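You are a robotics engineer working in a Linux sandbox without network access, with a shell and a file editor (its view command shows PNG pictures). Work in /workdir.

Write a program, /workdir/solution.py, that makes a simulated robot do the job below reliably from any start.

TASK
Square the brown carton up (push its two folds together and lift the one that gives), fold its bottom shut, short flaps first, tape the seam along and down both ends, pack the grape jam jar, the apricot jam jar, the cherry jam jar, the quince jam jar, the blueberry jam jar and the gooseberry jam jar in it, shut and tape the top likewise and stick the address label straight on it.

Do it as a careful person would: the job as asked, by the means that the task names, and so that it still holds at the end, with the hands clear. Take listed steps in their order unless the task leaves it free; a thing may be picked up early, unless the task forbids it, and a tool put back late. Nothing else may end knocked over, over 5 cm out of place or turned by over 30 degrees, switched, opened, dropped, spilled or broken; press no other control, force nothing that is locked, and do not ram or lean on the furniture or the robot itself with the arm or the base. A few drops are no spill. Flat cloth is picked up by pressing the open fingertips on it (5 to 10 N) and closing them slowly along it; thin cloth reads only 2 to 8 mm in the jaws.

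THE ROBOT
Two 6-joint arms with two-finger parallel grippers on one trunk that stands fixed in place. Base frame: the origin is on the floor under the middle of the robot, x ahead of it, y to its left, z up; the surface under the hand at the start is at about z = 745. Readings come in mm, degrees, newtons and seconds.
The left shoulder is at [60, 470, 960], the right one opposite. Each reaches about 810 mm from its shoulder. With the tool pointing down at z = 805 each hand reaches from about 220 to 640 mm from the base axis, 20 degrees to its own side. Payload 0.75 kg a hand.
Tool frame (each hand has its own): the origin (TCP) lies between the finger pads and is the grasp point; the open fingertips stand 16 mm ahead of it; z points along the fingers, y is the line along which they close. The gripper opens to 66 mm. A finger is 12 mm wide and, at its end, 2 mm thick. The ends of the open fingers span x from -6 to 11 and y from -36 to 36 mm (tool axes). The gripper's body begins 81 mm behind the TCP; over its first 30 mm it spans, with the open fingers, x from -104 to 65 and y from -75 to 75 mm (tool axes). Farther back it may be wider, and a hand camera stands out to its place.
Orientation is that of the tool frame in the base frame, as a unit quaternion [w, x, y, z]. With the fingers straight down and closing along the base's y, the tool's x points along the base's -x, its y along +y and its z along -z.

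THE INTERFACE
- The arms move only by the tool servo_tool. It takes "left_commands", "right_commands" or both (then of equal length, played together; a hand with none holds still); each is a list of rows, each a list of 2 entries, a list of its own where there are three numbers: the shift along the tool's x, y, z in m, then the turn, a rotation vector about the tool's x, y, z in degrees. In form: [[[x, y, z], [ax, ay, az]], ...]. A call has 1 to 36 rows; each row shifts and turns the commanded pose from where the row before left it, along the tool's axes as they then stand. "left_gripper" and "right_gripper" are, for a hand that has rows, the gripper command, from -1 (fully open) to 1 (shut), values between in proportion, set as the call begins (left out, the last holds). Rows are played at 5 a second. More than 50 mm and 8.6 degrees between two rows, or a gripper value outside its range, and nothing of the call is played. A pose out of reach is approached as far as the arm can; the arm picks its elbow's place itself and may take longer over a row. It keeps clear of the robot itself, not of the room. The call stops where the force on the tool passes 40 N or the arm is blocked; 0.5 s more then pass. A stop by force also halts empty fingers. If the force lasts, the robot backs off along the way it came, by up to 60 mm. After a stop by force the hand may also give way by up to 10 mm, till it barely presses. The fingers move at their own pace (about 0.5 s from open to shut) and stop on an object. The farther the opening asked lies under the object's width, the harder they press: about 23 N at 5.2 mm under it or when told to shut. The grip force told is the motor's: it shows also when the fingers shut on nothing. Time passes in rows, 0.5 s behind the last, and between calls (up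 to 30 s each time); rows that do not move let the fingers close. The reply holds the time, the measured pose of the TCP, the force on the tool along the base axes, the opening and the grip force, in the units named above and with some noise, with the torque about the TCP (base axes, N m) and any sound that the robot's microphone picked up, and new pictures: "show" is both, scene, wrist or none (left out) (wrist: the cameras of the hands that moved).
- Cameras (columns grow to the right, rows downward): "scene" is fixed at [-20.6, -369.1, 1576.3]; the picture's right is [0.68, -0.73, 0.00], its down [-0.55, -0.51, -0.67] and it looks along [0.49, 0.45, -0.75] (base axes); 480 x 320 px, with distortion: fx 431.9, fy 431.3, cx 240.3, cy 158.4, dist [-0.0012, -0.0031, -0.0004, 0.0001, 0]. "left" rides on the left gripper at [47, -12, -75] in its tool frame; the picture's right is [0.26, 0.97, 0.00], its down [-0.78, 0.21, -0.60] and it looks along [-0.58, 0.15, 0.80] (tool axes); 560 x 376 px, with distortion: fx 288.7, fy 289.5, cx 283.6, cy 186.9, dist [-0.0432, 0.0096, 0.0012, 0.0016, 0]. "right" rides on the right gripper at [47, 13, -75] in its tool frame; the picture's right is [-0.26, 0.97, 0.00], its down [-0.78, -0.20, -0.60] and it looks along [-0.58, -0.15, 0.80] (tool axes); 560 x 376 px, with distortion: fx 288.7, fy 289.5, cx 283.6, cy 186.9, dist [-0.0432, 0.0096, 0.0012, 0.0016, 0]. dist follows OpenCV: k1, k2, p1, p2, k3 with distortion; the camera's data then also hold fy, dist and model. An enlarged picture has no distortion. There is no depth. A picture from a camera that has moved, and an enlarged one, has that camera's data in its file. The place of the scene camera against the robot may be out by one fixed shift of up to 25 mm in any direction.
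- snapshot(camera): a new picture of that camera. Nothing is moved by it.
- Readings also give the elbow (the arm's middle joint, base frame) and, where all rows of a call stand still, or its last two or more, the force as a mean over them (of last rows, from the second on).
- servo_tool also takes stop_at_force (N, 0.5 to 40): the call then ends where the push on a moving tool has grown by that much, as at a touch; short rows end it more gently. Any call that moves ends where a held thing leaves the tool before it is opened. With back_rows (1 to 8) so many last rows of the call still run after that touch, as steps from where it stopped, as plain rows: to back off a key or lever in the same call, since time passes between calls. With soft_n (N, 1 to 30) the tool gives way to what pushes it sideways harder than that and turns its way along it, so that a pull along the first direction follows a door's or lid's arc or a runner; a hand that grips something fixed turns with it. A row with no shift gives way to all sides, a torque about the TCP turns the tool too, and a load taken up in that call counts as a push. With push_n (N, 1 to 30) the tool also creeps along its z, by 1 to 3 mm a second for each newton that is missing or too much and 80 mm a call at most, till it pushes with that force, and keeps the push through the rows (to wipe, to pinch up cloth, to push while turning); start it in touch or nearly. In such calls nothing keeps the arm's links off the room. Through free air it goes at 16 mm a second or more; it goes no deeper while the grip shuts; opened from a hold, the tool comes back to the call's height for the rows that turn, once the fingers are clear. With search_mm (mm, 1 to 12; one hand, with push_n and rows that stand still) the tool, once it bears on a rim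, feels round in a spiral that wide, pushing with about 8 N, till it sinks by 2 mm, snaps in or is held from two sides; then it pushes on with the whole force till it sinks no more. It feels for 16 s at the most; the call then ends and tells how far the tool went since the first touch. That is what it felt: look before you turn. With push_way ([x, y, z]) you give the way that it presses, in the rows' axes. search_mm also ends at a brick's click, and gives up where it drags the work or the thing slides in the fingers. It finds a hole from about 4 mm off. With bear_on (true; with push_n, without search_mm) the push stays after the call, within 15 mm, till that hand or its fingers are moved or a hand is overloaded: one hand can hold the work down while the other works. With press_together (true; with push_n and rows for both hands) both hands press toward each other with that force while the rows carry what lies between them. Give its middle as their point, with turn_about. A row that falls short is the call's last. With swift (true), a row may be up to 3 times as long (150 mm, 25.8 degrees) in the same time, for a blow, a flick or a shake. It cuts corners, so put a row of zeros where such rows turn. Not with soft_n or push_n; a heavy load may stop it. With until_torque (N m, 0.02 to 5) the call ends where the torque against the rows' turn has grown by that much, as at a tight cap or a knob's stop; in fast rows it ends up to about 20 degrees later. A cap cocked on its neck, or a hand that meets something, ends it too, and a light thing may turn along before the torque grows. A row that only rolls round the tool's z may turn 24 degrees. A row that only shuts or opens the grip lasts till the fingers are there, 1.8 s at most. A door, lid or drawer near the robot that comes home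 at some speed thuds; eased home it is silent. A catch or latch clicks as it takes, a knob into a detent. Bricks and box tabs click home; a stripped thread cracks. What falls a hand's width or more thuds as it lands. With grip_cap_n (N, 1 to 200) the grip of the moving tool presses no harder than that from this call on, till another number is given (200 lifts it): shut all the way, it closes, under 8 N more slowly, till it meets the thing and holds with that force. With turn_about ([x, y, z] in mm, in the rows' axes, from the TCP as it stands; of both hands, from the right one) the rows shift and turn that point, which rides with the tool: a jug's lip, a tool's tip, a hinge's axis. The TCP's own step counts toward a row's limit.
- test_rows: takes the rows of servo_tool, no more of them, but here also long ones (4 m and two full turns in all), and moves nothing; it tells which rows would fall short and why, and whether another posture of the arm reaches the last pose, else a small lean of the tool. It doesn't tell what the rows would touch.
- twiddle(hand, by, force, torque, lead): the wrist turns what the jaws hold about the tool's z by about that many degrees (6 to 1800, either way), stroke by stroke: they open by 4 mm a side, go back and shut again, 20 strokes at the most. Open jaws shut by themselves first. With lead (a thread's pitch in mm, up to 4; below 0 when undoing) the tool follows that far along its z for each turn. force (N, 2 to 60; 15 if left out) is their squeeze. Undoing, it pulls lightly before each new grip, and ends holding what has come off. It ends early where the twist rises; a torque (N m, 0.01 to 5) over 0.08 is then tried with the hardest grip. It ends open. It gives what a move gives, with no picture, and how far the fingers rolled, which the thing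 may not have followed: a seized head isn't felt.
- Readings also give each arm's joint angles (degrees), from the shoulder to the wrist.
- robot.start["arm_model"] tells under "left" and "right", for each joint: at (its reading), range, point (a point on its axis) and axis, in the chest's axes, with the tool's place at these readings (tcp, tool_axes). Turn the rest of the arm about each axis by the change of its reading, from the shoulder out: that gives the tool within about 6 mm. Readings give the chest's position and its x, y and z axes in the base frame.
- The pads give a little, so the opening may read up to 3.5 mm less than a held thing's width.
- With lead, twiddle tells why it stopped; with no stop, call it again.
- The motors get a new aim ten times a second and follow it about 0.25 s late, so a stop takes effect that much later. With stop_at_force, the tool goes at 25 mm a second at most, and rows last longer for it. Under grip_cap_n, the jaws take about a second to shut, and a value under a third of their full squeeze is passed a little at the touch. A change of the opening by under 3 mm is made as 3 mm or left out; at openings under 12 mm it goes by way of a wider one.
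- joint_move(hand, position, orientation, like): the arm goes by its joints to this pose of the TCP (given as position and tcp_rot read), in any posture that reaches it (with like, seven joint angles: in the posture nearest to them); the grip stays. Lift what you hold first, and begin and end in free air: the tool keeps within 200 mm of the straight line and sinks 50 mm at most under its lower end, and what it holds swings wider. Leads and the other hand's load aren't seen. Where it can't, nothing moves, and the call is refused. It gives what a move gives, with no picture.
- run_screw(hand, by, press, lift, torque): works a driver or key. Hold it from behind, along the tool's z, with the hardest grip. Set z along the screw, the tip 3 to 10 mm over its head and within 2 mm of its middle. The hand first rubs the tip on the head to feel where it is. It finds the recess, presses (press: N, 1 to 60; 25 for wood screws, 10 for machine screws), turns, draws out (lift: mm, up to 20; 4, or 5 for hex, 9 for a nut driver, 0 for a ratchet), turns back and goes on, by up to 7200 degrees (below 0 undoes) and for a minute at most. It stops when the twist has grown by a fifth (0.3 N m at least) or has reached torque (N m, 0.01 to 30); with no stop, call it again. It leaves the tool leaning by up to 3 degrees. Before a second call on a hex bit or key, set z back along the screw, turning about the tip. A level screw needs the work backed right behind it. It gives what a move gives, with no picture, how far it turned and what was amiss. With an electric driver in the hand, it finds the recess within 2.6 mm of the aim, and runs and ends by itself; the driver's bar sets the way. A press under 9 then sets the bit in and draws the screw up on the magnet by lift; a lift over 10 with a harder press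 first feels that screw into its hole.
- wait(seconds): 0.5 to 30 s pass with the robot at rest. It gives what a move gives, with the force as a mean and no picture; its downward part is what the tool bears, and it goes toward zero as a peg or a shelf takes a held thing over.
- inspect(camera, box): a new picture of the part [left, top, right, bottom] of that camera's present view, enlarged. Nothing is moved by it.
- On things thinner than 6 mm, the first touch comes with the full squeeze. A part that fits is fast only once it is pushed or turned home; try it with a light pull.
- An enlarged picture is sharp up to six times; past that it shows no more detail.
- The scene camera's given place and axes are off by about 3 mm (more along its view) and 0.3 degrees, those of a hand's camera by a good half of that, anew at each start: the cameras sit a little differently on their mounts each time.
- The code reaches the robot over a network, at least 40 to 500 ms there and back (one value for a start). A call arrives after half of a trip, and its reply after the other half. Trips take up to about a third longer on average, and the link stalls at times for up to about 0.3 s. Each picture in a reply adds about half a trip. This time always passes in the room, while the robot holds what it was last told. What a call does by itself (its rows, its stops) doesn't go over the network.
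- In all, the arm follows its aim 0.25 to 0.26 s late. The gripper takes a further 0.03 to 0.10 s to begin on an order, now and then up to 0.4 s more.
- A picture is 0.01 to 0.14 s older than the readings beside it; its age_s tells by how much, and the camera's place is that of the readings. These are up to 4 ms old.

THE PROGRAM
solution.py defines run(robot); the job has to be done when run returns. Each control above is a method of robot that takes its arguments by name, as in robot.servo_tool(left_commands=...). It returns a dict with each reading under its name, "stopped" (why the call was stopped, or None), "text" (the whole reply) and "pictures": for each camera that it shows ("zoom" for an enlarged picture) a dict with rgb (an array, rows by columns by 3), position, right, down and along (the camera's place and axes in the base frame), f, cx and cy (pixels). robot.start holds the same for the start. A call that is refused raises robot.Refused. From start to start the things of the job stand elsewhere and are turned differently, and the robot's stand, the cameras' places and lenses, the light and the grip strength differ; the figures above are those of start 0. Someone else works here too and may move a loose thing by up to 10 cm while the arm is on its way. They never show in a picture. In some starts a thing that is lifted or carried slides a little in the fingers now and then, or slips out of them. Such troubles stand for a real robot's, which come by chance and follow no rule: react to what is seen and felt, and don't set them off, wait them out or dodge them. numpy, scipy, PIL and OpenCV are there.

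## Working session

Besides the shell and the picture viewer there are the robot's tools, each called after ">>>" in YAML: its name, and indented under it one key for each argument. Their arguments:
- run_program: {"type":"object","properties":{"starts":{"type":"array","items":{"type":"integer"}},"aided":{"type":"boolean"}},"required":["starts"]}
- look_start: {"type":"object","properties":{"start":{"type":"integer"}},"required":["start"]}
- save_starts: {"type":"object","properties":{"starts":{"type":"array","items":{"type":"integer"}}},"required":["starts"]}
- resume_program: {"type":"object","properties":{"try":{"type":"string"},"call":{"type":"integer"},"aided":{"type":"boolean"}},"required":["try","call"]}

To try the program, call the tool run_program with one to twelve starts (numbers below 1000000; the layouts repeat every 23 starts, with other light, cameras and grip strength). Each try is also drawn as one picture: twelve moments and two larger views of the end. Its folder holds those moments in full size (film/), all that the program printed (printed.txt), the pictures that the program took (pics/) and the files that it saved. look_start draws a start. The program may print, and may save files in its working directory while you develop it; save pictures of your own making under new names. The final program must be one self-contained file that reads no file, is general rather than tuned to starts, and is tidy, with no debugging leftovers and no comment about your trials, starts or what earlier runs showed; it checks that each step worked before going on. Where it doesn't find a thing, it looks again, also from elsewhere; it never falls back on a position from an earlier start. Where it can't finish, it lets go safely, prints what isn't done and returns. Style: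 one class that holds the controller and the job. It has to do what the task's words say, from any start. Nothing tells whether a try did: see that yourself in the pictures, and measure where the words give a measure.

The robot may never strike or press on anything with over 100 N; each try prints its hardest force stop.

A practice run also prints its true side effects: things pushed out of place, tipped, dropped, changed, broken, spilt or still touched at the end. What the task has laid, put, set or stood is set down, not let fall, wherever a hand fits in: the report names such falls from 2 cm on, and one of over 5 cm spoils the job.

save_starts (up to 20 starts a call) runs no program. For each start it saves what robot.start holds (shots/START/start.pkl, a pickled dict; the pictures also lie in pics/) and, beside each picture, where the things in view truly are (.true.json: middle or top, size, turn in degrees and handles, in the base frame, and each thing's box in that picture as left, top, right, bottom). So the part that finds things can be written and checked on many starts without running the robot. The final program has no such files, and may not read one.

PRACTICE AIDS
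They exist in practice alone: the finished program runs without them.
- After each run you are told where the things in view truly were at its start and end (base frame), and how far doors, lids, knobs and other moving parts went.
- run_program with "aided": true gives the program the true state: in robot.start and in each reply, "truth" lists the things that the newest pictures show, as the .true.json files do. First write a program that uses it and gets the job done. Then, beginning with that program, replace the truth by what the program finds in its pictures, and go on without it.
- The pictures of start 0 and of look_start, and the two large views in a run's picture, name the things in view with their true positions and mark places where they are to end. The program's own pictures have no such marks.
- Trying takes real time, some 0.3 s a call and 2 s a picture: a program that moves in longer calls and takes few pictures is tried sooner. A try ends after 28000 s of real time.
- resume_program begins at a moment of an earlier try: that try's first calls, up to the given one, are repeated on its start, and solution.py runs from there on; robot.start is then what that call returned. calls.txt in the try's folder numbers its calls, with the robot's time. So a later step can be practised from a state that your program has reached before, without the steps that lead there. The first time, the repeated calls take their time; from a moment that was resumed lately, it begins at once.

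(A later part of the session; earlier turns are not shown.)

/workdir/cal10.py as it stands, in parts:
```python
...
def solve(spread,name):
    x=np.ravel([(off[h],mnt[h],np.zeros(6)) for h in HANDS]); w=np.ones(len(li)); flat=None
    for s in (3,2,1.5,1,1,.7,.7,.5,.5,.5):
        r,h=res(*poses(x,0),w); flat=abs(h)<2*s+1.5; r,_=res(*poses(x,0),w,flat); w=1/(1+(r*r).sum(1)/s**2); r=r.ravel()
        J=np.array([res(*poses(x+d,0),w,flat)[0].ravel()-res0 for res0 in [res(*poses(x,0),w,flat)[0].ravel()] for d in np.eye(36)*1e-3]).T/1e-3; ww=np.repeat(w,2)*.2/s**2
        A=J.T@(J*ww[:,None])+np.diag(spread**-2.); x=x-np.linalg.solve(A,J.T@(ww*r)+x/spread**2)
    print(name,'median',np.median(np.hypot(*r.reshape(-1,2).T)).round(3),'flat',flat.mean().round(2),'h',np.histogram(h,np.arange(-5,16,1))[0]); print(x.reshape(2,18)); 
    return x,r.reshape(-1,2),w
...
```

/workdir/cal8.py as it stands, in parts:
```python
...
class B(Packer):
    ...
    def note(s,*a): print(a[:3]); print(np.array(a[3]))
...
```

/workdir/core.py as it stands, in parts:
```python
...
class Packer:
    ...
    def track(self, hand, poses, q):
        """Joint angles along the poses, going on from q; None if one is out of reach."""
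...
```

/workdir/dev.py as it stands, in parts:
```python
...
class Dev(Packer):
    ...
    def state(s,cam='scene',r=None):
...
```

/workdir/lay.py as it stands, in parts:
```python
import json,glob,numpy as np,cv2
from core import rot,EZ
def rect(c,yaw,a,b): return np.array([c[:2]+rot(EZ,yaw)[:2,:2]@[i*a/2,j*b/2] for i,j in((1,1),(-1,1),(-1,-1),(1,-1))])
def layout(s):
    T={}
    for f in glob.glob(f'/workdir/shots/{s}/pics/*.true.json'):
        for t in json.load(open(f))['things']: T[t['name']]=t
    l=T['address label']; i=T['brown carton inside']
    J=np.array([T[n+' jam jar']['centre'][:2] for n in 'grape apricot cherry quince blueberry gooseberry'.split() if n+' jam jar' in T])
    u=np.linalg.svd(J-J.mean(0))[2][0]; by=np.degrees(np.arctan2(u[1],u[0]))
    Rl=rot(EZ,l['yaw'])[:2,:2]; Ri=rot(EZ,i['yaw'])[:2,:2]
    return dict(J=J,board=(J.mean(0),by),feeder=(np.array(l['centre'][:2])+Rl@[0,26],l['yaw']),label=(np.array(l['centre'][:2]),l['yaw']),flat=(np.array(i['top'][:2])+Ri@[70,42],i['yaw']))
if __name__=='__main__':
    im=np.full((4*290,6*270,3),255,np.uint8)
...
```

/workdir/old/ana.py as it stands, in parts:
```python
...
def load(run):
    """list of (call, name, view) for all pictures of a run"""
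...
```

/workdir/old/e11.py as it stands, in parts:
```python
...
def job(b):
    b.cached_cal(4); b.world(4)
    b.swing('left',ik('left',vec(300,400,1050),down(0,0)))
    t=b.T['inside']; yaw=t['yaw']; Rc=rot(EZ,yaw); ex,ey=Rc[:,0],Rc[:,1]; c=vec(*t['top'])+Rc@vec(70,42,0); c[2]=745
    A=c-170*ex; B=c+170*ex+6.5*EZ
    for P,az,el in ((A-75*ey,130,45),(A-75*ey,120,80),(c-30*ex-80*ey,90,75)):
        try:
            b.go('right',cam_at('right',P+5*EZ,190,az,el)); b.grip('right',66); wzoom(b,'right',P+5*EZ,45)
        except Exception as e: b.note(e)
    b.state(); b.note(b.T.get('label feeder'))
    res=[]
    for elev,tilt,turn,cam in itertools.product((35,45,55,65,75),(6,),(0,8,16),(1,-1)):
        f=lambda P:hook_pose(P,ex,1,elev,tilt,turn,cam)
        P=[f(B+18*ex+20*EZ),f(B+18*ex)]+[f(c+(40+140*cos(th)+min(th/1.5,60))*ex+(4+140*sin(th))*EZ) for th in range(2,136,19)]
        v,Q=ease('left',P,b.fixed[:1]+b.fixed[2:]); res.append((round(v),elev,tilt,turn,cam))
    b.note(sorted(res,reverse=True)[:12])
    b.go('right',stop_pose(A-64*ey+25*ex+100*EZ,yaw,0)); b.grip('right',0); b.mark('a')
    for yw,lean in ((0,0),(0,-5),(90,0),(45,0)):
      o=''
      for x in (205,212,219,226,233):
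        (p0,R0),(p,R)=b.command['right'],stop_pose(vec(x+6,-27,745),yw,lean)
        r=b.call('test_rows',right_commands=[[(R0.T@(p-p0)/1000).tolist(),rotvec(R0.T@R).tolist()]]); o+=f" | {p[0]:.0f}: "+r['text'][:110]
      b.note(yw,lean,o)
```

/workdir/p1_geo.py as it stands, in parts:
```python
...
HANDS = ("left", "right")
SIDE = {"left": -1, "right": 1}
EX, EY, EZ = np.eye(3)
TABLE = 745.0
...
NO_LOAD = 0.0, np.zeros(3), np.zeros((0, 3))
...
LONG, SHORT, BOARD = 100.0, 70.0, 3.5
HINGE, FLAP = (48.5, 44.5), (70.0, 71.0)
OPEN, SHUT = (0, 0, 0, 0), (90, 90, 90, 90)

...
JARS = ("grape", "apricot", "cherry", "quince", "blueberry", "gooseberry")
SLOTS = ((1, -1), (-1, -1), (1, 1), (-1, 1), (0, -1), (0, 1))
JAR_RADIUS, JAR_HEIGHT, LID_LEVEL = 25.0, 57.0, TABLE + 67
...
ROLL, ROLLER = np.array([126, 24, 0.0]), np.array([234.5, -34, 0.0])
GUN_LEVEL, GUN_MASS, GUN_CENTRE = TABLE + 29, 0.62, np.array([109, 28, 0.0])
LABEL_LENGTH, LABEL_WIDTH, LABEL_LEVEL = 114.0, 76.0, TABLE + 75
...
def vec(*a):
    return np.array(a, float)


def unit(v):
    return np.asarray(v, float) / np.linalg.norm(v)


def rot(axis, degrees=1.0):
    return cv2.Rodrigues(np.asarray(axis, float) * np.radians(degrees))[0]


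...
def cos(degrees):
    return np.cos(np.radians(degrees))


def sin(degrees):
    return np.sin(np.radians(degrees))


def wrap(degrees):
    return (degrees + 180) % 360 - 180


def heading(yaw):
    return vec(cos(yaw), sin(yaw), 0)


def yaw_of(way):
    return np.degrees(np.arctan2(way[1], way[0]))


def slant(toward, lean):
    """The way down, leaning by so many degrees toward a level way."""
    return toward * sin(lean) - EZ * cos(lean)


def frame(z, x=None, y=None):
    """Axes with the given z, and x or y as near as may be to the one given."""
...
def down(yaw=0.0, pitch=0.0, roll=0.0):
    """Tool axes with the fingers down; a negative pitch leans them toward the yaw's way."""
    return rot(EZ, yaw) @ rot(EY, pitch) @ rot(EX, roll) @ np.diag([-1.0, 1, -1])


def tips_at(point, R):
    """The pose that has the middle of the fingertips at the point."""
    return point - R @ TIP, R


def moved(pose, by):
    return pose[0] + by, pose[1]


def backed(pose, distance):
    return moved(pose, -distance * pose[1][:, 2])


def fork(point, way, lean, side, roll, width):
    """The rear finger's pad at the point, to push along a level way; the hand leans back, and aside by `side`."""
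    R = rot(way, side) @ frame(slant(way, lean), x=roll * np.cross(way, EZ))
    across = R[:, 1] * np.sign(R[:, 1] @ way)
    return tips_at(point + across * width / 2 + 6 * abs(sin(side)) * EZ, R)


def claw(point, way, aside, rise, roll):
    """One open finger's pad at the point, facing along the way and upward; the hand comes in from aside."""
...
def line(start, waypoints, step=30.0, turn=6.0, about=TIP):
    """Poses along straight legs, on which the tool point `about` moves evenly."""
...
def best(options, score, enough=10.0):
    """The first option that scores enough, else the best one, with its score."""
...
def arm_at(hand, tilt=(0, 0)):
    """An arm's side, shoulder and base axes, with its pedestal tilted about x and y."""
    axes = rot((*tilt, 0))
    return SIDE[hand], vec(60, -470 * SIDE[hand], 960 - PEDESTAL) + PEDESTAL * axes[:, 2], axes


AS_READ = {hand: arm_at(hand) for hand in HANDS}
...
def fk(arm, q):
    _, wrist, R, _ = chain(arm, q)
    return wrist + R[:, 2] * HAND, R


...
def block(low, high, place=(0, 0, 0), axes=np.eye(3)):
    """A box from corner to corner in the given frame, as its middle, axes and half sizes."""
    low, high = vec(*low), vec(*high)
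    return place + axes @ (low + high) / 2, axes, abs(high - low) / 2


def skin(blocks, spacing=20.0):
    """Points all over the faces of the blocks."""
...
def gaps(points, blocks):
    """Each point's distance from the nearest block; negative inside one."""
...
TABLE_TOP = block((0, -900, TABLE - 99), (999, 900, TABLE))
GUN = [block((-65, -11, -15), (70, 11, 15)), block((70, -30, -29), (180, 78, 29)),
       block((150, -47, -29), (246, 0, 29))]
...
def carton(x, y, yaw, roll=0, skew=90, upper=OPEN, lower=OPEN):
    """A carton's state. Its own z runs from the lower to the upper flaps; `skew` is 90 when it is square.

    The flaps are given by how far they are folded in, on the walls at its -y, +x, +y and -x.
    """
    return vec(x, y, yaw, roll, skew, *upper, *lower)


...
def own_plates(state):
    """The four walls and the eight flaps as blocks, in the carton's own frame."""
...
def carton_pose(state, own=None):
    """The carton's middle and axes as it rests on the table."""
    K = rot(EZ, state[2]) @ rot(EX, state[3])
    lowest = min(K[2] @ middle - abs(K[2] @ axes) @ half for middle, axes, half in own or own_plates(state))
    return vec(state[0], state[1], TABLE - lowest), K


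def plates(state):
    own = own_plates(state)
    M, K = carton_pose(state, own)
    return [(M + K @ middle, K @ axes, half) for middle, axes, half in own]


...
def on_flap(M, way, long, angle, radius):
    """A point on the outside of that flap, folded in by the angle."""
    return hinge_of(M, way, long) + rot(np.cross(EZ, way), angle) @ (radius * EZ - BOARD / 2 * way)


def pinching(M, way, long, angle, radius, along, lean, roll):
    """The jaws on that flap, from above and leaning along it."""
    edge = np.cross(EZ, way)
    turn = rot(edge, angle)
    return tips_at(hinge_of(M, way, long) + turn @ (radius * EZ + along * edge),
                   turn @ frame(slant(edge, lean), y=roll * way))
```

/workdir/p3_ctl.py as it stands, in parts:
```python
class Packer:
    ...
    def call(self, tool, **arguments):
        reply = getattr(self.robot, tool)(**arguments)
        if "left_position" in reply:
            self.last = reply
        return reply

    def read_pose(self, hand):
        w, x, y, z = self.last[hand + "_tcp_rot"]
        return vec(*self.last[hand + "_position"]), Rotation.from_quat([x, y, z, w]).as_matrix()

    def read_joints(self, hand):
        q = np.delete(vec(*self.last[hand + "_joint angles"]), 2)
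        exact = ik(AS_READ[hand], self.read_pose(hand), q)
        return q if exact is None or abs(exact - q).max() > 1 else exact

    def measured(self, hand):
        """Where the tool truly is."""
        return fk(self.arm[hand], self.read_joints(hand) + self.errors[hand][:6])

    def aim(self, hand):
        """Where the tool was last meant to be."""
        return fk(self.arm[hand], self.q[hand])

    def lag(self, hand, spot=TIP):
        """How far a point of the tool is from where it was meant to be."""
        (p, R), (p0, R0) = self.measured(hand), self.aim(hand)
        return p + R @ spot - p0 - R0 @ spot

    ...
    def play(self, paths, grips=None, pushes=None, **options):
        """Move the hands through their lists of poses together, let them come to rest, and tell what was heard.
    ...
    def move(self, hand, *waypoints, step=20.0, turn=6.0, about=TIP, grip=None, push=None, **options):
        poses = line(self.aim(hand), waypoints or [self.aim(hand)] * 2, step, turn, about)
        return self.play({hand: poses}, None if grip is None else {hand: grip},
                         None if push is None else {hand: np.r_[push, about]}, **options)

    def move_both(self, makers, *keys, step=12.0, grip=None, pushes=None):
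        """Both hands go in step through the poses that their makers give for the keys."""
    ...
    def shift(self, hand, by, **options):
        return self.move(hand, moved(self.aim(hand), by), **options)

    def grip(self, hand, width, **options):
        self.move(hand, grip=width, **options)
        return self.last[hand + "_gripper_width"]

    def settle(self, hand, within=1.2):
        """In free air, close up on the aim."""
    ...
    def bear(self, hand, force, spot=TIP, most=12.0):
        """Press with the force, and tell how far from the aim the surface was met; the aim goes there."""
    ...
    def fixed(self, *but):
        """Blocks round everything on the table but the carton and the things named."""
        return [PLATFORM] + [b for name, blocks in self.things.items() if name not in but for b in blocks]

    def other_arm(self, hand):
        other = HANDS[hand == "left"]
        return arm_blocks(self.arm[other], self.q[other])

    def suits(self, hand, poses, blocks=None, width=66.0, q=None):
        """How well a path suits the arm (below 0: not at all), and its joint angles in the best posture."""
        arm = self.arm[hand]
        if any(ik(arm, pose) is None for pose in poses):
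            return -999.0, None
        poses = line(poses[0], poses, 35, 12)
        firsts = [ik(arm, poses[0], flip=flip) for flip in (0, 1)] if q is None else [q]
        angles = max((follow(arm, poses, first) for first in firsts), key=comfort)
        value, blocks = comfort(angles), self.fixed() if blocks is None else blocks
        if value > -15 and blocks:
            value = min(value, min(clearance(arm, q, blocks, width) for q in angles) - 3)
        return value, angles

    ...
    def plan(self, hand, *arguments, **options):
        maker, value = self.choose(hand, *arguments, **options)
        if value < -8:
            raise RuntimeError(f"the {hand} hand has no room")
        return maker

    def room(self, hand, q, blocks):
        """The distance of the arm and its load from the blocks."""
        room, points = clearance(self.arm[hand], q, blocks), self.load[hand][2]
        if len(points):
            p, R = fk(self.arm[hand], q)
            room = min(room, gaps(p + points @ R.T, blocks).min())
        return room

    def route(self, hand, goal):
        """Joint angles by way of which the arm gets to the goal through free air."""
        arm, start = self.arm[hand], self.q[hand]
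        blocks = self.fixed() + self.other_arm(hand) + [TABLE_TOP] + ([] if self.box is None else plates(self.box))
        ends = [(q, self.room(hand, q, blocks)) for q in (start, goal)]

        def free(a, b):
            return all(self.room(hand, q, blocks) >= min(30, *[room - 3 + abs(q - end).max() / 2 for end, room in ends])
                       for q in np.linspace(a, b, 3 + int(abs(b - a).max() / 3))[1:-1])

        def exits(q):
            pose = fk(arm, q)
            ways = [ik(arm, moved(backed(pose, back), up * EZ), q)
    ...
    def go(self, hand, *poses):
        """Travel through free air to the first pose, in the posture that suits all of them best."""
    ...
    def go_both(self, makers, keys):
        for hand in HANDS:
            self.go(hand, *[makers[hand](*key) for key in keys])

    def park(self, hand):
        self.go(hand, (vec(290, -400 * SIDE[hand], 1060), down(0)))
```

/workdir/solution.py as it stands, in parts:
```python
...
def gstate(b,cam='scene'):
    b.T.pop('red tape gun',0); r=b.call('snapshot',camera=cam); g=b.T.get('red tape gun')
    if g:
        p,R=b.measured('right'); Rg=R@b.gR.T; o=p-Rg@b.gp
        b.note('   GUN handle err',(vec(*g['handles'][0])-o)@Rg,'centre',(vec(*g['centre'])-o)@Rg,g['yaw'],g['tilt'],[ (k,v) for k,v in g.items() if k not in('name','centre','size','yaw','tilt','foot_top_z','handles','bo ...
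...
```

```bash
cd /workdir && cat > p2_img.py <<'E'


# ---------------------------------------------------------------------- pictures

def project(view, points):
    """Pixels of base-frame points in a view; points behind the camera land far outside."""
    X = (np.asarray(points, float) - view["C"]) @ view["R"]
    z = np.maximum(X[..., 2], 1e-3)
    x, y = np.clip(X[..., 0] / z, -2, 2), np.clip(X[..., 1] / z, -2, 2)
    k1, k2, p1, p2, _ = view["dist"]
    r2 = x * x + y * y
    g = 1 + k1 * r2 + k2 * r2 * r2
    return np.stack([view["cx"] + view["f"] * (x * g + 2 * p1 * x * y + p2 * (r2 + 2 * x * x)),
                     view["cy"] + view["fy"] * (y * g + p1 * (r2 + 2 * y * y) + 2 * p2 * x * y)], -1)


def sample(image, pixels, nearest=False):
    """The image's values at an array of pixels; zero outside."""
    u = np.asarray(pixels, np.float32)
    flat = u if u.ndim == 3 else u.reshape(1, -1, 2)
    out = cv2.remap(image, flat[..., 0], flat[..., 1], cv2.INTER_NEAREST if nearest else cv2.INTER_LINEAR)
    return out.reshape(u.shape[:-1] + image.shape[2:])


def clear_of_fingers(rgb):
    """Mask of a hand's picture without the large black shapes at its lower rim."""
    level = cv2.GaussianBlur(rgb.max(2), (0, 0), 1.5)
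    dark = (level < 0.27 * np.percentile(level, 85)).astype(np.uint8)
    _, parts = cv2.connectedComponents(cv2.morphologyEx(dark, cv2.MORPH_OPEN, np.ones((5, 5))))
    rim = np.r_[parts[-1], parts[110:, 0], parts[110:, -1]]
    return cv2.erode(1 - np.isin(parts, rim[rim > 0]).astype(np.uint8), np.ones((7, 7)), borderValue=0)


def camera_pose(view, errors):
    """Where a hand's camera truly is, given the errors of the joints' zeros, of its seat and of the pedestal."""
    p, R = fk(arm_at(view["hand"], errors[12:]), view["q"] + errors[:6])
    place, axes = view["in_tool"]
    return p + R @ (place + errors[6:9]), R @ rot(errors[9:12]) @ axes


def table_features(view):
    """SIFT features of the view laid flat on the table: places, rays and descriptors."""
    cell, height = 1.25, TABLE + 5
    x, y = np.meshgrid(np.arange(170, 900, cell), np.arange(-750, 750, cell))
    plane = np.stack([x, y, np.full_like(x, height)], -1)
    pixels = project(view, plane)
    flat = sample(cv2.cvtColor(view["rgb"], cv2.COLOR_RGB2GRAY), pixels)
    mask = sample(cv2.erode(view["clear"], np.ones((7, 7))), pixels, nearest=True)
    mask[np.linalg.norm(plane - view["C"], axis=-1) > 2.0 * (view["C"][2] - TABLE)] = 0
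    sift = cv2.SIFT_create(contrastThreshold=0.01, edgeThreshold=12)
    keys = {(round(k.pt[0]), round(k.pt[1])): k for k in sift.detect(flat, mask) if k.size > 3}
    for key in keys.values():
        key.angle = 0
    keys, descriptors = sift.compute(flat, list(keys.values()))
    if len(keys) < 10:
        return None
    places = np.array([[170 + k.pt[0] * cell, -750 + k.pt[1] * cell, height] for k in keys])
    return places, (places - view["C"]) @ view["R"], np.sqrt(descriptors / descriptors.sum(1, keepdims=True))


def matched_rays(one, other):
    """Pairs of rays to the same marks on the table, from the features of two views."""
    distance = np.sqrt(np.maximum(2 - 2 * one[2] @ other[2].T, 0))
    distance[np.linalg.norm(one[0][:, None] - other[0], axis=2) > 95] = 2
    nearest, two = distance.argmin(1), np.partition(distance, 1, axis=1)
    mutual = distance.argmin(0)[nearest] == np.arange(len(nearest))
    i = np.flatnonzero(mutual & (two[:, 0] < np.minimum(0.85 * two[:, 1], 0.55)))
    if len(i) >= 10:
        _, inliers = cv2.findHomography(one[0][i, :2], other[0][nearest[i], :2], cv2.RANSAC, 2.5)
        if inliers is not None and inliers.sum() >= 10:
            i = i[inliers[:, 0] > 0][:80]
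            return np.stack([one[1][i], other[1][nearest[i]]], 1)
    return np.zeros((0, 2, 3))
E
cat > p4_vis.py <<'E'

    # ------------------------------------------------------------------ cameras

    def view(self, hand):
        """A new picture of a hand's camera, with the camera put where it truly is."""
        picture = self.call("snapshot", camera=hand)["pictures"][hand]
        axes = Rotation.from_matrix(np.c_[picture["right"], picture["down"], picture["along"]]).as_matrix()
        p, R = self.read_pose(hand)
        view = {key: picture[key] for key in ("rgb", "f", "fy", "cx", "cy", "dist")}
        view.update(hand=hand, q=self.read_joints(hand), in_tool=((picture["position"] - p) @ R, R.T @ axes),
                    clear=clear_of_fingers(picture["rgb"]))
        view["C"], view["R"] = camera_pose(view, self.errors[hand])
        return view

    def survey(self):
        """Pictures of the whole table from both hands, in varied postures."""
        stations = [(330, 440, 1090, 0, 0, 0), (470, 480, 1090, -45, 8, 0), (400, 260, 1080, 35, 12, 0),
                    (330, 190, 1050, 95, 0, 0), (250, 310, 960, 110, 30, -40), (430, 140, 920, 0, -20, -30),
                    (290, 20, 1030, -10, 40, 50), (400, 40, 980, -80, 40, 50), (280, 290, 1040, -30, 40, 30)]
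        views = []
        for hand in HANDS:
            self.park(hand)
        for hand, s in SIDE.items():
            for x, y, z, yaw, pitch, roll in stations:
                self.go(hand, (vec(x, -s * y, z), down(s * yaw, pitch, s * roll)))
                views.append(self.view(hand))
            self.park(hand)
        return views

    def calibrate(self, views):
        """Find the errors of both arms and their cameras that make all views agree on the table."""
        features = [(k, found) for k, found in enumerate(map(table_features, views)) if found]
        matches = [((a, b), matched_rays(one, other)) for a, one in features for b, other in features if b < a]
        pairs = np.array([pair for pair, rays in matches for _ in rays])
        if len(pairs) < 200:
            raise RuntimeError("the table shows too few marks")
        rays = np.concatenate([rays for _, rays in matches])
        spread = np.tile([2, 0.4, 0.4, 3, 3, 3, 1.8, 1.8, 1.8, 0.18, 0.18, 0.18, 0.8, 0.8], 2)

        def misfit(x):
            errors = dict(zip(HANDS, x.reshape(2, -1)))
            C, R = (np.array(a)[pairs] for a in zip(*[camera_pose(view, errors[view["hand"]]) for view in views]))
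            ways = np.einsum("nkij,nkj->nki", R, rays)
            ways /= -ways[..., 2:]
            gap, parallax = (a[:, 0, :2] - a[:, 1, :2] for a in (C + ways * (C[..., 2:] - TABLE), ways))
            size = np.linalg.norm(parallax, axis=1) + 1e-6
            across = (gap[:, 0] * parallax[:, 1] - gap[:, 1] * parallax[:, 0]) / size
            along = (gap * parallax).sum(1) / size
            raised = along - 11 * size
            return np.r_[across, np.where(abs(raised) < 0.5 * abs(along), raised, along)]

        x = np.concatenate([self.errors[hand] for hand in HANDS])
        for scale in (30, 15, 8, 4, 2, 1.5, 1, 1, 0.8, 0.8, 0.8, 0.8):
            r = misfit(x)
            J = np.array([misfit(x + d) - r for d in np.eye(len(x)) * 1e-3]).T.clip(-0.05, 0.05) / 1e-3
            weighted = J.T * (0.1 / (scale**2 + r * r))
            x = x - np.linalg.solve(weighted @ J + np.diag(spread**-2), weighted @ r + x / spread**2)
        self.note("calibrated", len(pairs), np.median(abs(misfit(x))).round(2), x.reshape(2, -1).round(2).tolist())
        if np.median(abs(misfit(x))) > 1.2:
            raise RuntimeError("the pictures don't agree")
        for hand, errors in zip(HANDS, x.reshape(2, -1)):
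            self.q[hand] = self.q[hand] + (errors - self.errors[hand])[:6]
            self.errors[hand], self.arm[hand] = errors, arm_at(hand, errors[12:])
        for view in views:
            view["C"], view["R"] = camera_pose(view, self.errors[view["hand"]])

    def look(self, hand, target, yaws, rises=(57, 66, 48), distances=(360, 400, 320)):
        """A view of the target from the first of these directions that suits the arm."""
        options = [(target, yaw, rise, distance) for distance in distances for rise in rises for yaw in yaws]
        self.go(hand, self.plan(hand, looking, options, [()], self.around(hand))())
        if self.last[hand + "_gripper_width"] < 60:
            self.grip(hand, 66)
        return self.view(hand)

    def find_carton(self, *guesses, hands=HANDS):
        """Look at the carton, which should be in one of these states, from above and aside."""
        guesses = guesses or [self.box]
        self.box = guesses[0]
        target = carton_pose(self.box)[0]
        self.track([self.look(hand, target, SIDE[hand] * vec(55, 70, 40, 85)) for hand in hands], guesses)

    def confirm(self, *hands):
        """Just before a touch: is the carton still where it was seen?"""
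        before = self.box
        self.track([self.view(hand) for hand in hands or HANDS], [before])
        if abs(self.box - before)[:3].max() > 6:
            raise RuntimeError("the carton has moved")
E
python3 - <<'E'
import re
s=open('/workdir/p3_ctl.py').read()
s=s.replace('''    def suits(self''','''    def around(self, hand):
        """Blocks round all that a hand has to keep clear of on its way."""
        return self.fixed() + self.other_arm(hand) + ([] if self.box is None else plates(self.box))

    def suits(self''')
s=s.replace('''        blocks = self.fixed() + self.other_arm(hand) + [TABLE_TOP] + ([] if self.box is None else plates(self.box))
''','''        blocks = self.around(hand) + [TABLE_TOP]
''')
open('/workdir/p3_ctl.py','w').write(s)
E
cat >> p1_geo.py <<'E'


def changed(state, place=None, yaw=None, roll=None, skew=None, upper=None):
    new = state.copy()
    for part, value in ((slice(2), place), (2, yaw), (3, roll), (4, skew), (slice(5, 9), upper)):
        if value is not None:
            new[part] = value
    return new


def outline(*states):
    return np.concatenate([skin(plates(state), 40) for state in states])


def ground(state):
    """The point of the table under the carton's middle, and the level ways along and across the carton."""
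    return vec(state[0], state[1], TABLE), heading(state[2]), heading(state[2] + 90)


def diagonal(skew):
    """The length of the diagonal between the two folds, and its angle from the long walls."""
    half = LONG * EX + SHORT * heading(skew)
    return 2 * np.linalg.norm(half), yaw_of(half)


# ---------------------------------------------------------------------- how the hands meet the carton

def squeezing(hand, turn, along, lean, state, gap=0, up=0):
    """Both open fingers against the edge of the flat that faces this way from its length."""
    middle, out, edge = ground(changed(state, yaw=state[2] + turn))
    half = LONG + SHORT + 2 if turn % 180 == 0 else HINGE[0] + FLAP[0]
    out = out * -SIDE[hand]
    return tips_at(middle + along * edge + (half + gap + 6) * out + (2 + up) * EZ, frame(slant(-out, lean), x=-out))


def pinning(state, turn, roll, across, height):
    """The shut fingers, aslant, on the ledge by which the flat's lower flap juts out on the right."""
    middle, u, v = ground(state)
    way = rot(EZ, turn) @ v
    R = frame(slant(way, 45), x=roll * np.cross(way, EZ))
    point = middle - 80 * u - (across + 6 * abs(sin(turn))) * v + height * EZ
    return tips_at(point - 1.6 * R[:, 1] * np.sign(R[:, 1] @ way), R)


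def hooking(state, aside, rise, angle, beyond=0, radius=2 * SHORT):
    """One finger behind the flat's far fold, which has risen by the angle."""
    middle, u, v = ground(state)
    return claw(middle + (LONG - SHORT + beyond + radius * cos(angle)) * u + aside * v + radius * sin(angle) * EZ,
                -u, v, rise, 1)


def cradling(hand, place, skew, gap=0):
    """The half-open jaws round a fold of the standing tube, whose folds lie left and right of the place."""
    length, angle = diagonal(skew)
    out = -SIDE[hand] * heading(90 - angle + skew / 2)
    point = vec(*place, TABLE + 138) - SIDE[hand] * (length / 2 + gap) * EY
    R = frame(slant(-out, 60), x=-EZ)
    return tips_at(point + out * (BOARD - 13 * cos(skew / 2)) / sin(skew / 2) + 6 * R[:, 0] * np.sign(R[:, 0] @ out), R)


def carrying(start, end, flap, lift, along, turn, pitch, roll):
    """Poses that take an upper long flap in the jaws, lift the carton by it and set it down in another state."""
    own = own_plates(start)
    middle, axes, _ = own[4 + flap]
    point, grasp = middle + along * EX + 3.5 * axes[:, 2] * 0, frame(rot(EY, turn) @ -EZ, y=roll * EY)
    point = vec(point[0], own[flap][0][1], HINGE[0] + 22) + 0 * point
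    poses = []
    for t in np.linspace(0, 1, 13):
        M, K = carton_pose(start + (end - start) * t, own)
        poses.append(tips_at(M + K @ point, K @ grasp))
    R = rot(heading(start[2]), np.sign(end[3] - start[3]) * pitch) @ poses[0][1]
    taking = poses[0][0] + pitch / 7 * EZ, R
    held = [moved(pose, lift * EZ) for pose in poses[round(pitch / 7.5):]]
    return [backed(taking, 70), taking, *held, moved(poses[-1], 8 * EZ), poses[-1], backed(poses[-1], 75)]
E
```

```text
(no output)
```

```bash
cd /workdir && python3 - <<'E'
s=open('p1_geo.py').read()
i=s.index('def carrying')
s=s[:i]+'''def carrying(start, end, lift, flap, along, turn, pitch, roll):
    """Poses that take an upper long flap in the jaws, lift the carton by it and set it down in another state."""
    own, poses = own_plates(start), []
    point, grasp = own[flap][0] + vec(along, 0, HINGE[0] + 12), frame(rot(EY, turn) @ -EZ, y=roll * EY)
    for t in np.linspace(0, 1, 13):
        M, K = carton_pose(start + (end - start) * t, own)
        poses.append(tips_at(M + K @ point, K @ grasp))
    taking = poses[0][0] + pitch / 6 * EZ, rot(heading(start[2]), np.sign(end[3] - start[3]) * pitch) @ poses[0][1]
    held = [moved(pose, lift * EZ) for pose in poses[round(pitch / 7.5):]]
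    return [backed(taking, 75), taking, *held, moved(poses[-1], 8 * EZ), poses[-1], backed(poses[-1], 80)]


def folding(M, way, long, width, along, lean, side, roll, angle, radius, out=0):
    """A finger's pad on the outside of a flap."""
    point = on_flap(M, way, long, angle, radius) + along * np.cross(EZ, way) - out * way
    return fork(point, way, lean, side, roll, width)


def creeping(M, way, along, side, roll, angle, radius, out=0, lean=None):
    """The shut fingers on the outside of a long flap, with the hand far over to one end of it."""
    edge = np.cross(EZ, way)
    lean = np.interp(angle, (0, 90), (28, 10)) if lean is None else lean
    point = on_flap(M, way, True, angle, radius) + along * edge - out * way + 6 * sin(side) * EZ
    return tips_at(point, rot(edge, -lean) @ frame(slant(edge, side), y=roll * way))


def tipping(hand, roll, point, yaw, swing, gap):
    """A finger's pad on an end wall, level with the point."""
    way = -SIDE[hand] * heading(yaw)
    R = rot(heading(yaw), -swing) @ frame(slant(way, 30), x=roll * heading(yaw + 90))
    return tips_at(point - (LONG + BOARD + gap) * way + 33 * R[:, 1] * np.sign(R[:, 1] @ way), R)


def gun_axes(u, tilt):
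    """The gun's axes as it runs against the way u, roller down; a negative tilt has the roller trail."""
    x, z = slant(-u, tilt), np.cross(u, EZ)
    return np.c_[x, np.cross(z, x), z]
'''
open('p1_geo.py','w').write(s)
E
cat > p5_job.py <<'E'

    # ------------------------------------------------------------------ setting the carton up

    def site(self, points, x, y):
        """A place near this one where the points, given round the origin, keep well clear of everything."""
        places = [vec(x + dx, y + dy, 0) for dx in range(-10, 21, 10) for dy in range(-70, 71, 10)]
        return max(places, key=lambda place: min(gaps(points + place, self.fixed()).min(), 40)
                   - 0.2 * np.linalg.norm(place - vec(x, y, 0)))[:2]

    def opening(self, state):
        """The pinning and the hooking hand's poses for the flat in this state, and how well the place suits."""
        value = gaps(outline(state), self.fixed()).min() + 4
        if value < 0:
            return None, value - 50
        hook, hook_room = self.choose("left", partial(hooking, state), product((-35, -15), (45, 55, 65)),
                                      [(0, 10), (0,), (40,), (90,)])
        pin, pin_room = self.choose("right", partial(pinning, state), product((0, -15, 15, -30, 30), (1, -1)),
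                                    [(145, 30), (140, 0), (100, 0)], width=0)
        _, pinch_room = self.standing_up(changed(state, skew=39))
        return {"left": hook, "right": pin}, min(value, hook_room, pin_room, pinch_room)

    def lay_out(self):
        """Slide the flat to where both hands can work on it, its folds near and far."""
        places = [changed(self.box, vec(x, y) + 170 * heading(yaw)[:2], yaw)
                  for x, y, yaw in product((198, 212), range(-60, 91, 10), range(-10, 21, 5))]
        places.sort(key=lambda state: abs(state[1] - 45) + 3 * abs(state[2] - 3) + abs(state[0] - 368))
        goal, _ = best(places, lambda state: self.opening(state)[1], enough=6)
        for _ in range(6):
            if self.opening(self.box)[1] > min(3, self.opening(goal)[1] - 3):
                return
            self.slide(goal)
        raise RuntimeError("the flat carton won't slide into place")

    def slide(self, goal):
        """Squeeze the flat between both hands and slide it to the goal, or turn it part of the way."""
        start, turn = self.box, wrap(goal[2] - self.box[2])
        swept = outline(*[changed(start, 0, start[2] + turn * t) for t in np.linspace(0, 1, 7)])
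        hub, least = self.site(swept, 310, 40), min(6, gaps(outline(start), self.fixed()).min() - 2)
        ends = [(None, goal[:2], 1), (hub, goal[:2], 1)] + [(hub, hub, share) for share in (1, 0.75, 0.55, 0.35)]

        def states(via, place, share):
            yaw = start[2] + share * turn
            between = [] if via is None else [changed(start, via), changed(start, via, yaw)]
            corners = [start, *between, changed(start, place, yaw)]
            return [a + (b - a) * t for a, b in zip(corners, corners[1:]) for t in np.linspace(0.2, 1, 5)]

        def plan(end, facing, along):
            path = states(*end)
            keys = [(start, 10, 30), (start, 10)] + [(state,) for state in path] + [(path[-1], 15, 40)]
            found = {hand: self.choose(hand, partial(squeezing, hand, facing, along), [(12,), (4,), (22,)], keys)
                     for hand in HANDS}
            return path, {hand: found[hand][0] for hand in HANDS}, min(value for _, value in found.values())

        ends = [end for end in ends if gaps(outline(*states(*end)), self.fixed()).min() > least] or ends[-1:]
        facings = [a for a in (90, 0, 180, 270) if sin(start[2] + a) > 0.3]
        option, value = best(product(ends, facings, (70, 0, -70, 110, -110, 135, -135)),
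                             lambda o: plan(*o)[2] if o[1] % 180 or abs(o[2]) < 80 else -99, enough=2)
        if value < -8:
            raise RuntimeError("the hands have no room round the flat carton")
        path, hands, _ = plan(*option)
        self.note("SLIDE", option, round(value), start[:3], path[-1][:3])
        self.go_both(hands, [(start, 10, 40), (path[-1],)])
        self.confirm()

        def squeeze(state, force):
            return {hand: SIDE[hand] * force * heading(state[2] + option[1]) for hand in HANDS}

        self.move_both(hands, (start, 8, 12), (start, 8), grip=66, step=8)
        self.move_both(hands, (start,), step=2, pushes=squeeze(start, 5))
        for k in range(0, len(path), 5):
            self.move_both(hands, *[(state,) for state in path[k:k + 5]], pushes=squeeze(path[k + 4], 5))
        self.move_both(hands, (path[-1], 8), step=3, pushes=squeeze(start, 0))
        self.move_both(hands, (path[-1], 15, 50))
        self.find_carton(path[-1], start)

    def open_up(self):
        """Pin the flat's lower side down, push the far fold against the pin and lift it."""
        self.lay_out()
        flat, (_, u, v) = self.box, ground(self.box)
        hands, _ = self.opening(flat)
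        hook, pull = hands["left"], unit(u + 0.28 * v)
        self.go("right", hands["right"](145, 30), hands["right"](100, 0))
        self.go("left", hook(0, 10, 140), hook(90)) if False else None
        self.go("left", moved(hook(0, 10), 40 * EZ), hook(90))
        self.confirm()
        self.move("right", hands["right"](140, 8), grip=0)
        self.move("right", hands["right"](140, -4), step=2)
        level = self.lag("right")[2] - 4
        self.note("table", round(level, 1))

        def pin(across, height):
            return hands["right"](across, height + level)

        self.move("right", pin(140, 5.5), pin(126, 5.5), step=2)
        self.settle("right", 1)
        self.move("right", pin(114, 5.5), pin(111, 3), pin(108, -1), step=2)
        self.note("landed", round(self.lag("right")[2] - 1, 1))
        self.move("right", pin(108, 2), push=-10 * EZ)
        self.track([self.view("left")], [flat])
        hook = partial(hooking, self.box, *hook.args[-2:])
        self.move("left", moved(hook(0, 10), 12 * EZ), hook(0, 10), step=4, grip=66)
        self.move("left", hook(0), step=3, push=-4 * pull)
        self.move("left", hook(6), hook(12), step=4)
        self.note_state()
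        self.move("right", pin(100, 2), step=3, push=4 * v - 10 * EZ)
        self.play({"right": [pin(100, 2)] * 3, "left": [hook(12)] * 3},
                  pushes={"right": 5 * pull - 25 * EZ, "left": -10 * pull})
        self.move("left", hook(18, 0, 136), hook(25, 0, 136), step=4)
        self.note_state()
        self.move("left", *[hook(angle, 3, 130) for angle in range(30, 91, 5)], step=12)
        self.note_state()
        self.move("left", *[hook(angle, 3, 130) for angle in range(85, 34, -5)], hook(35, 25), step=15, push=0 * EZ)
        self.move("right", pin(100, 10), pin(145, 30), push=0 * EZ)
        self.find_carton(changed(flat, flat[:2] - 15 * u[:2], skew=39), flat)
        if self.box[4] < 20:
            raise RuntimeError("the carton stays flat")

    def standing_up(self, lying):
        """The right hand's poses that stand the lying tube up with its folds left and right, and how well they suit."""
        upright = [changed(lying, 0, 90 - diagonal(skew)[1], 0, skew) for skew in (lying[4], 90, 135)]
        end = changed(upright[0], self.site(outline(*upright), 345, 40))
        option, value = best(product((-65, -80), (0, -15, 15), (25, 35), (1, -1)),
                             lambda o: self.suits("right", carrying(lying, end, 90, 2, *o))[0])
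        return (option and carrying(lying, end, 90, 2, *option), end), value

    def carry(self, hand, poses, end):
        """Take the carton by a flap and set it down in another state."""
        if not poses:
            raise RuntimeError(f"the {hand} hand can't reach the flap")
        self.go(hand, *poses)
        self.confirm()
        self.move(hand, poses[1], step=15, grip=60)
        if not 0.8 < self.grip(hand, 0) < 9:
            raise RuntimeError("the jaws missed the flap")
        self.move(hand, *poses[2:-2])
        self.move(hand, poses[-2], step=3)
        self.note_state()
        self.grip(hand, 30)
        self.move(hand, poses[-1])
        self.find_carton(end)

    def stand_up(self):
        self.carry("right", *self.standing_up(self.box)[0])

    def turn_to(self, place, yaw):
        """Lift the upright carton a little by a long flap, and set it down at this place and yaw."""
        start = self.box
        turn = wrap(2 * (yaw - start[2])) / 2
        options = [(hand, changed(start, place, start[2] + turn), 12, flap, along, 0, 0, roll)
                   for along in (0, -40, 40) for hand in HANDS for flap in (2, 0) for roll in (1, -1)]
        (hand, *option), _ = best(options, lambda o: self.suits(o[0], carrying(start, *o[1:]))[0])
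        self.carry(hand, carrying(start, *option), option[0])

    def square_up(self):
        """Squeeze the two folds toward each other, farther each time, until the tube springs back square."""
        farthest = 125
        for _ in range(4):
            if self.box[4] > 85:
                return
            if abs(wrap(2 * (self.box[2] + diagonal(self.box[4])[1] - 90))) > 12:
                self.turn_to(self.box[:2], 90 - diagonal(self.box[4])[1])
            place, skew = self.box[:2], self.box[4]
            hands = {hand: partial(cradling, hand, place) for hand in HANDS}
            self.go_both(hands, [(skew, 70), (skew,), (150,)])
            self.confirm()
            self.move_both(hands, (skew, 5), grip=26, step=15)
            self.move_both(hands, *[(angle, -4) for angle in np.linspace(skew, farthest, 12)], step=10)
            self.note_state()
            self.move_both(hands, *[(angle,) for angle in np.linspace(farthest, 80, 7)], (80, 40), step=10)
            self.find_carton(changed(self.box, yaw=90 - diagonal(90)[1], skew=90))
            farthest = min(farthest + 95 - self.box[4], 155)
        raise RuntimeError("the carton won't stay square")

    def centre(self):
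        """Set the open carton where both hands and the tape gun have room."""
        box = changed(self.box, 0, WORK_YAW)
        place = self.site(np.r_[outline(box), outline(box) + 45 * heading(WORK_YAW)], 348, 40)
        if np.linalg.norm(self.box[:2] - place) > 20 or abs(wrap(2 * (self.box[2] - WORK_YAW))) > 16:
            self.turn_to(place, WORK_YAW)

    # ------------------------------------------------------------------ flaps

    def upright(self):
        """The upright carton's middle, and the ways along it (away from the robot) and across it."""
        if abs(wrap(self.box[2] - WORK_YAW)) > 90:
            self.box = np.r_[self.box[:2], wrap(self.box[2] + 180), self.box[3:5],
                             np.roll(self.box[5:].reshape(2, 4), 2, 1).ravel()]
        return carton_pose(self.box)[0], *ground(self.box)[1:]

    def crease_short_flaps(self, deepest):
        """Fold each short flap in beyond level while the other hand backs the carton, and let it spring back."""
        M, u, _ = self.upright()
        first = {"left": self.box[8], "right": self.box[6]}
        options = list(product((20, 30), (0, 10, -10, 20, -20, 30, -30), (1, -1)))
        hands = {hand: self.plan(hand, partial(folding, M, -SIDE[hand] * u, False, 44, 0), options,
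                                 [(first[hand], 95, 18), (0, 15), (45, 50), (90, 50), (deepest, 50)]) for hand in HANDS}
        for hand in HANDS:
            self.go(hand, hands[hand](first[hand], 95, 18), hands[hand](90, 50))
        self.confirm()
        self.play({hand: line(self.aim(hand), [hands[hand](first[hand], 55, out) for out in (18, 4)], 12)
                   for hand in HANDS}, dict.fromkeys(HANDS, 44))
        for hand in HANDS:
            sweep = [hands[hand](angle, 54) for angle in np.linspace(first[hand], deepest, 9)]
            self.move(hand, *sweep, *sweep[:1:-1], step=12)
        self.move_both(hands, (20, 95, 10))
        self.find_carton(changed(self.box, upper=(self.box[5], 55, self.box[7], 55)))
        if min(self.box[6], self.box[8]) < 30:
            raise RuntimeError("a short flap stays up")

    def hold_short_flaps(self):
        """The open right hand holds both short flaps down, one under each finger; returns its pose over them."""
        M, u, v = self.upright()
        left = partial(folding, M, u, False, 0, 20, 35, 0, 1)
        right = partial(folding, M, -u, False, 66, 15, 0, -14, -1)
        self.go("left", left(20, 85), left(90, 42))
        self.go("right", right(30, 90), right(92, 66), moved(right(92, 67), 60 * EZ))
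        self.confirm()
        self.move("left", left(45, 50), left(70, 44), left(93, 42), step=12, grip=0)
        self.move("right", right(35, 55), right(45, 52), right(70, 52), right(92, 54), step=12, grip=66)
        self.move("right", moved(right(92, 69), -3 * EZ), step=5, push=-6 * EZ)
        self.move("left", left(70, 44), left(45, 50), left(10, 95, 10), step=12)
        self.box = changed(self.box, upper=(self.box[5], 90, self.box[7], 90))
        self.note_state()
        return moved(right(92, 67), 70 * EZ)

    def shut_flaps(self, empty):
        """Shut the upper flaps, short ones first; the left hand ends astride the seam and holds them."""
        self.crease_short_flaps(115 if empty else 106)
        above = self.hold_short_flaps()
        (M, u, v), beside = self.upright(), self.fixed() + self.other_arm("left")
        if empty:
            roll = self.plan("left", lambda along, lean, roll, angle: pinching(M, -v, True, angle, 16, along, lean, roll),
                             product((-70, -55), (55, 45), (1, -1)), [(0,), (25,), (45,)], beside)
            self.go("left", backed(roll(0), 70), roll(45))
            self.move("left", roll(0), step=15, grip=40)
            self.grip("left", 0)
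            self.move("left", *map(roll, range(5, 46, 5)), push=-8 * EZ)
            self.move("left", *map(roll, range(40, 24, -5)), push=0 * EZ)
            self.grip("left", 30)
            self.move("left", backed(roll(22), 70))
            self.note_state()
        left = self.plan("left", partial(creeping, M, -v), product((-50, -65), (45, 50), (1, -1)),
                         [(0, 95, 25), (0, 60), (25, 58), (48, 52)], beside)
        self.go("left", left(0, 95, 25), left(90, 50))
        self.move("left", left(0, 62, 20), step=12, grip=0)
        self.move("left", *[left(angle, 60) for angle in (0, 8, 15, 22, 30)], left(40, 55), left(48, 52), step=8)
        self.note_state()
        self.box = changed(self.box, upper=(self.box[5], 80, 48, 80))
        self.move("right", above, step=12, push=0 * EZ)
        self.go("right", (M - 150 * v + 30 * u + 210 * EZ, above[1]))
        self.move("left", left(60, 50), left(75, 48), left(91, 45), step=8, push=-20 * EZ)
        self.box = changed(self.box, upper=(self.box[5], 90, 90, 90))
        self.note_state()

        def pushing(side, roll, angle, radius, out=0, along=0):
            return folding(M, v, True, 0, along, 30, side, roll, angle, radius, out)

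        right = self.plan("right", pushing, product((0, 10, -10, 20, -20, 30, -30), (-1, 1)),
                          [(0, 95, 30), (0, 50), (45, 50), (90, 50, 0, -45)], self.fixed() + self.other_arm("right"))
        self.go("right", right(0, 95, 30), right(90, 50))
        self.move("right", right(0, 60, 20), step=12, grip=0)
        self.move("right", *[right(angle, 61) for angle in (0, 8, 15, 22, 30)], step=8)
        self.move("right", right(45, 50), right(60, 50), right(75, 52, 0, -45), right(92, 48, 0, -45),
                  step=8, push=-10 * EZ)
        self.note_state()
        astride = partial(creeping, M, -v, -15, 50, left.args[-1], lean=0)
        self.move("left", astride(78, 55), step=12, push=0 * EZ)
        self.move("left", moved(astride(90, 72), 10 * EZ), step=4, grip=66)
        self.move("left", astride(90, 72), step=4, push=-25 * EZ)
        self.move("right", right(60, 55, 0, -45), right(20, 90, 20, -45), step=12, push=0 * EZ)
        self.find_carton(changed(self.box, upper=SHUT), hands=["right"])
        if self.box[5:9].min() < 80:
            raise RuntimeError("a flap has sprung open")

    # ------------------------------------------------------------------ tape

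    def holding_gun(self, place, axes, spot=np.zeros(3)):
        """The right hand's pose that has this spot of the gun at the place, and the gun's axes so."""
        point, R = self.grasp
        return place + axes @ (point - spot), axes @ R

    def take_gun(self):
        """Take the tape gun by its handle, and see how it sits in the jaws."""
        self.grasp = vec(46, 0, -4), down(0, -34)
        self.find_gun()
        pose = self.holding_gun(*self.gun)
        self.go("right", backed(pose, 70), pose)
        self.move("right", backed(pose, 35), grip=56)
        self.confirm_gun()
        self.settle("right", 1.5)
        self.move("right", pose, step=10)
        if not 14 < self.grip("right", 0) < 28:
            raise RuntimeError("the jaws missed the tape gun")
        self.things.pop("gun")
        self.carry_gun()
        self.shift("right", 30 * EZ, step=6)
        self.shift("right", 110 * EZ)
        self.see_grasp()

    def carry_gun(self):
        point, R = self.grasp
        self.load["right"] = GUN_MASS, (GUN_CENTRE - point) @ R, (skin(GUN, 30) - point) @ R

    def put_gun(self):
        pose = self.holding_gun(*self.gun_home)
        self.go("right", moved(pose, 110 * EZ), pose)
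        self.move("right", moved(pose, 20 * EZ))
        self.move("right", pose, step=4)
        self.load["right"] = NO_LOAD
        self.move("right", pose, pose, pose)
        self.grip("right", 56)
        self.move("right", moved(backed(pose, 60), 20 * EZ))
        self.lay_gun(*self.gun_home)

    def lay_gun(self, place, axes):
        self.gun = place, axes
        self.things["gun"] = [(place + axes @ middle, axes, half) for middle, _, half in GUN]

    def run_tape(self):
        """Roll tape up the far wall, along the seam and down the near wall, and cut it there."""
        M, u, v = self.upright()
        top, spot = M + (HINGE[0] + BOARD / 2) * EZ, (ROLLER - self.grasp[0]) @ self.grasp[1]
        heard = []

        def at(along, height, tilt):
            return self.holding_gun(top + along * u + height * EZ, gun_axes(u, tilt), ROLLER)

        def roll(*keys, step=6, push=None):
            heard.append(self.move("right", *[at(*key) for key in keys], step=step, turn=3, about=spot,
                                   push=None if push is None else push[0] * u + push[1] * EZ))
            self.note_roller(top, u)

        self.go("right", at(135, 50, -19), at(135, -40, -19), at(0, 12, -25), at(-115, -50, -50))
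        roll((135, -40, -19), step=15)
        roll((121, -40, -19), (116, -40, -19), step=3)
        top += self.bear("right", -7 * u, spot)
        roll((116, -10, -19), step=5)
        roll((116, 4, -19), (109, 16, -19), step=4, push=(-1, 0))
        roll((92, 17, -19), (92, 12, -19), step=4, push=(0, 0))
        top += self.bear("right", -12 * EZ, spot)
        roll((50, 12, -19), step=8)
        self.hold_aside(M, u, v)
        roll((-40, 12, -25), (-95, 12, -40), step=10)
        roll((-108, 12, -45), step=4, push=(-2, -8))
        roll((-122, 8, -50), (-126, -4, -55), step=4, push=(0, 0))
        roll((-122, -14, -58), (-116, -14, -58), step=2)
        top += self.bear("right", 6 * u, spot)
        roll((-116, -35, -58), step=5)
        roll((-114, -42, -55), step=3, push=(8, 0))
        roll((-114, -42, -48), (-114, -42, -36))
        roll((-130, -42, -36), push=(0, 0))
        roll((-150, -30, -36), (-150, 30, -36))
        self.note("heard", heard)
        self.shift("left", 60 * EZ, push=0 * EZ)

    def hold_aside(self, M, u, v):
        """The left hand leaves the seam and holds the carton down beside it."""
        def pressing(roll, height):
            return tips_at(M + 52 * v - 15 * u + (HINGE[0] + 5 + height) * EZ, frame(slant(-v, 45), y=roll * u))

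        side = self.plan("left", pressing, [(1,), (-1,)], [(50,), (0,)])
        self.move("left", *[moved(self.aim("left"), by) for by in (15 * EZ, 60 * EZ - 30 * u + 60 * v)],
                  step=12, push=0 * EZ)
        self.go("left", side(50), side(0))
        self.move("left", side(0), step=8)
        self.move("left", side(-1), side(-1), push=-25 * EZ)

    def close_end(self, empty):
        self.shut_flaps(empty)
        self.mark("shut%d" % empty)
        self.tape_end()

    def tape_end(self):
        self.take_gun()
        self.run_tape()
        self.put_gun()
        self.find_carton()

    # ------------------------------------------------------------------ turning over

    def righting(self, lying):
        """A hand and its poses that stand the carton from its side on its shut end, and how well they suit."""
        end = changed(lying, 0, WORK_YAW, 0)
        end = changed(end, self.site(np.r_[outline(end), outline(end) + 45 * heading(WORK_YAW)], 348, 40))
        walls = plates(lying)[:4]

        def score(option):
            poses = carrying(lying, end, 5, 2, 0, *option[1:])
            return min(self.suits(option[0], poses, width=50)[0], self.suits(option[0], poses[:2], walls, 50)[0] + 10)

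        option, value = best(product(HANDS, (30, 15, 0, -15, -30), (30, 22), (1, -1)), score)
        self.note("righting", option, round(value))
        return option and (option[0], carrying(lying, end, 5, 2, 0, *option[1:]), end), value

    def tip_over(self):
        """Lift the carton by its end walls near an upper edge, and lay it on its side as it swings round."""
        M, _, v = self.upright()
        yaw, corner = self.box[2], M - 56 * v + 34 * EZ

        def lying(x, y, turned):
            return carton(x, y, turned, 90, 180 - self.box[4], lower=SHUT)

        def keys(x, y, turned):
            end, across = vec(x, y, TABLE + 129.5) + 34 * heading(turned + 90), heading(turned + 90)
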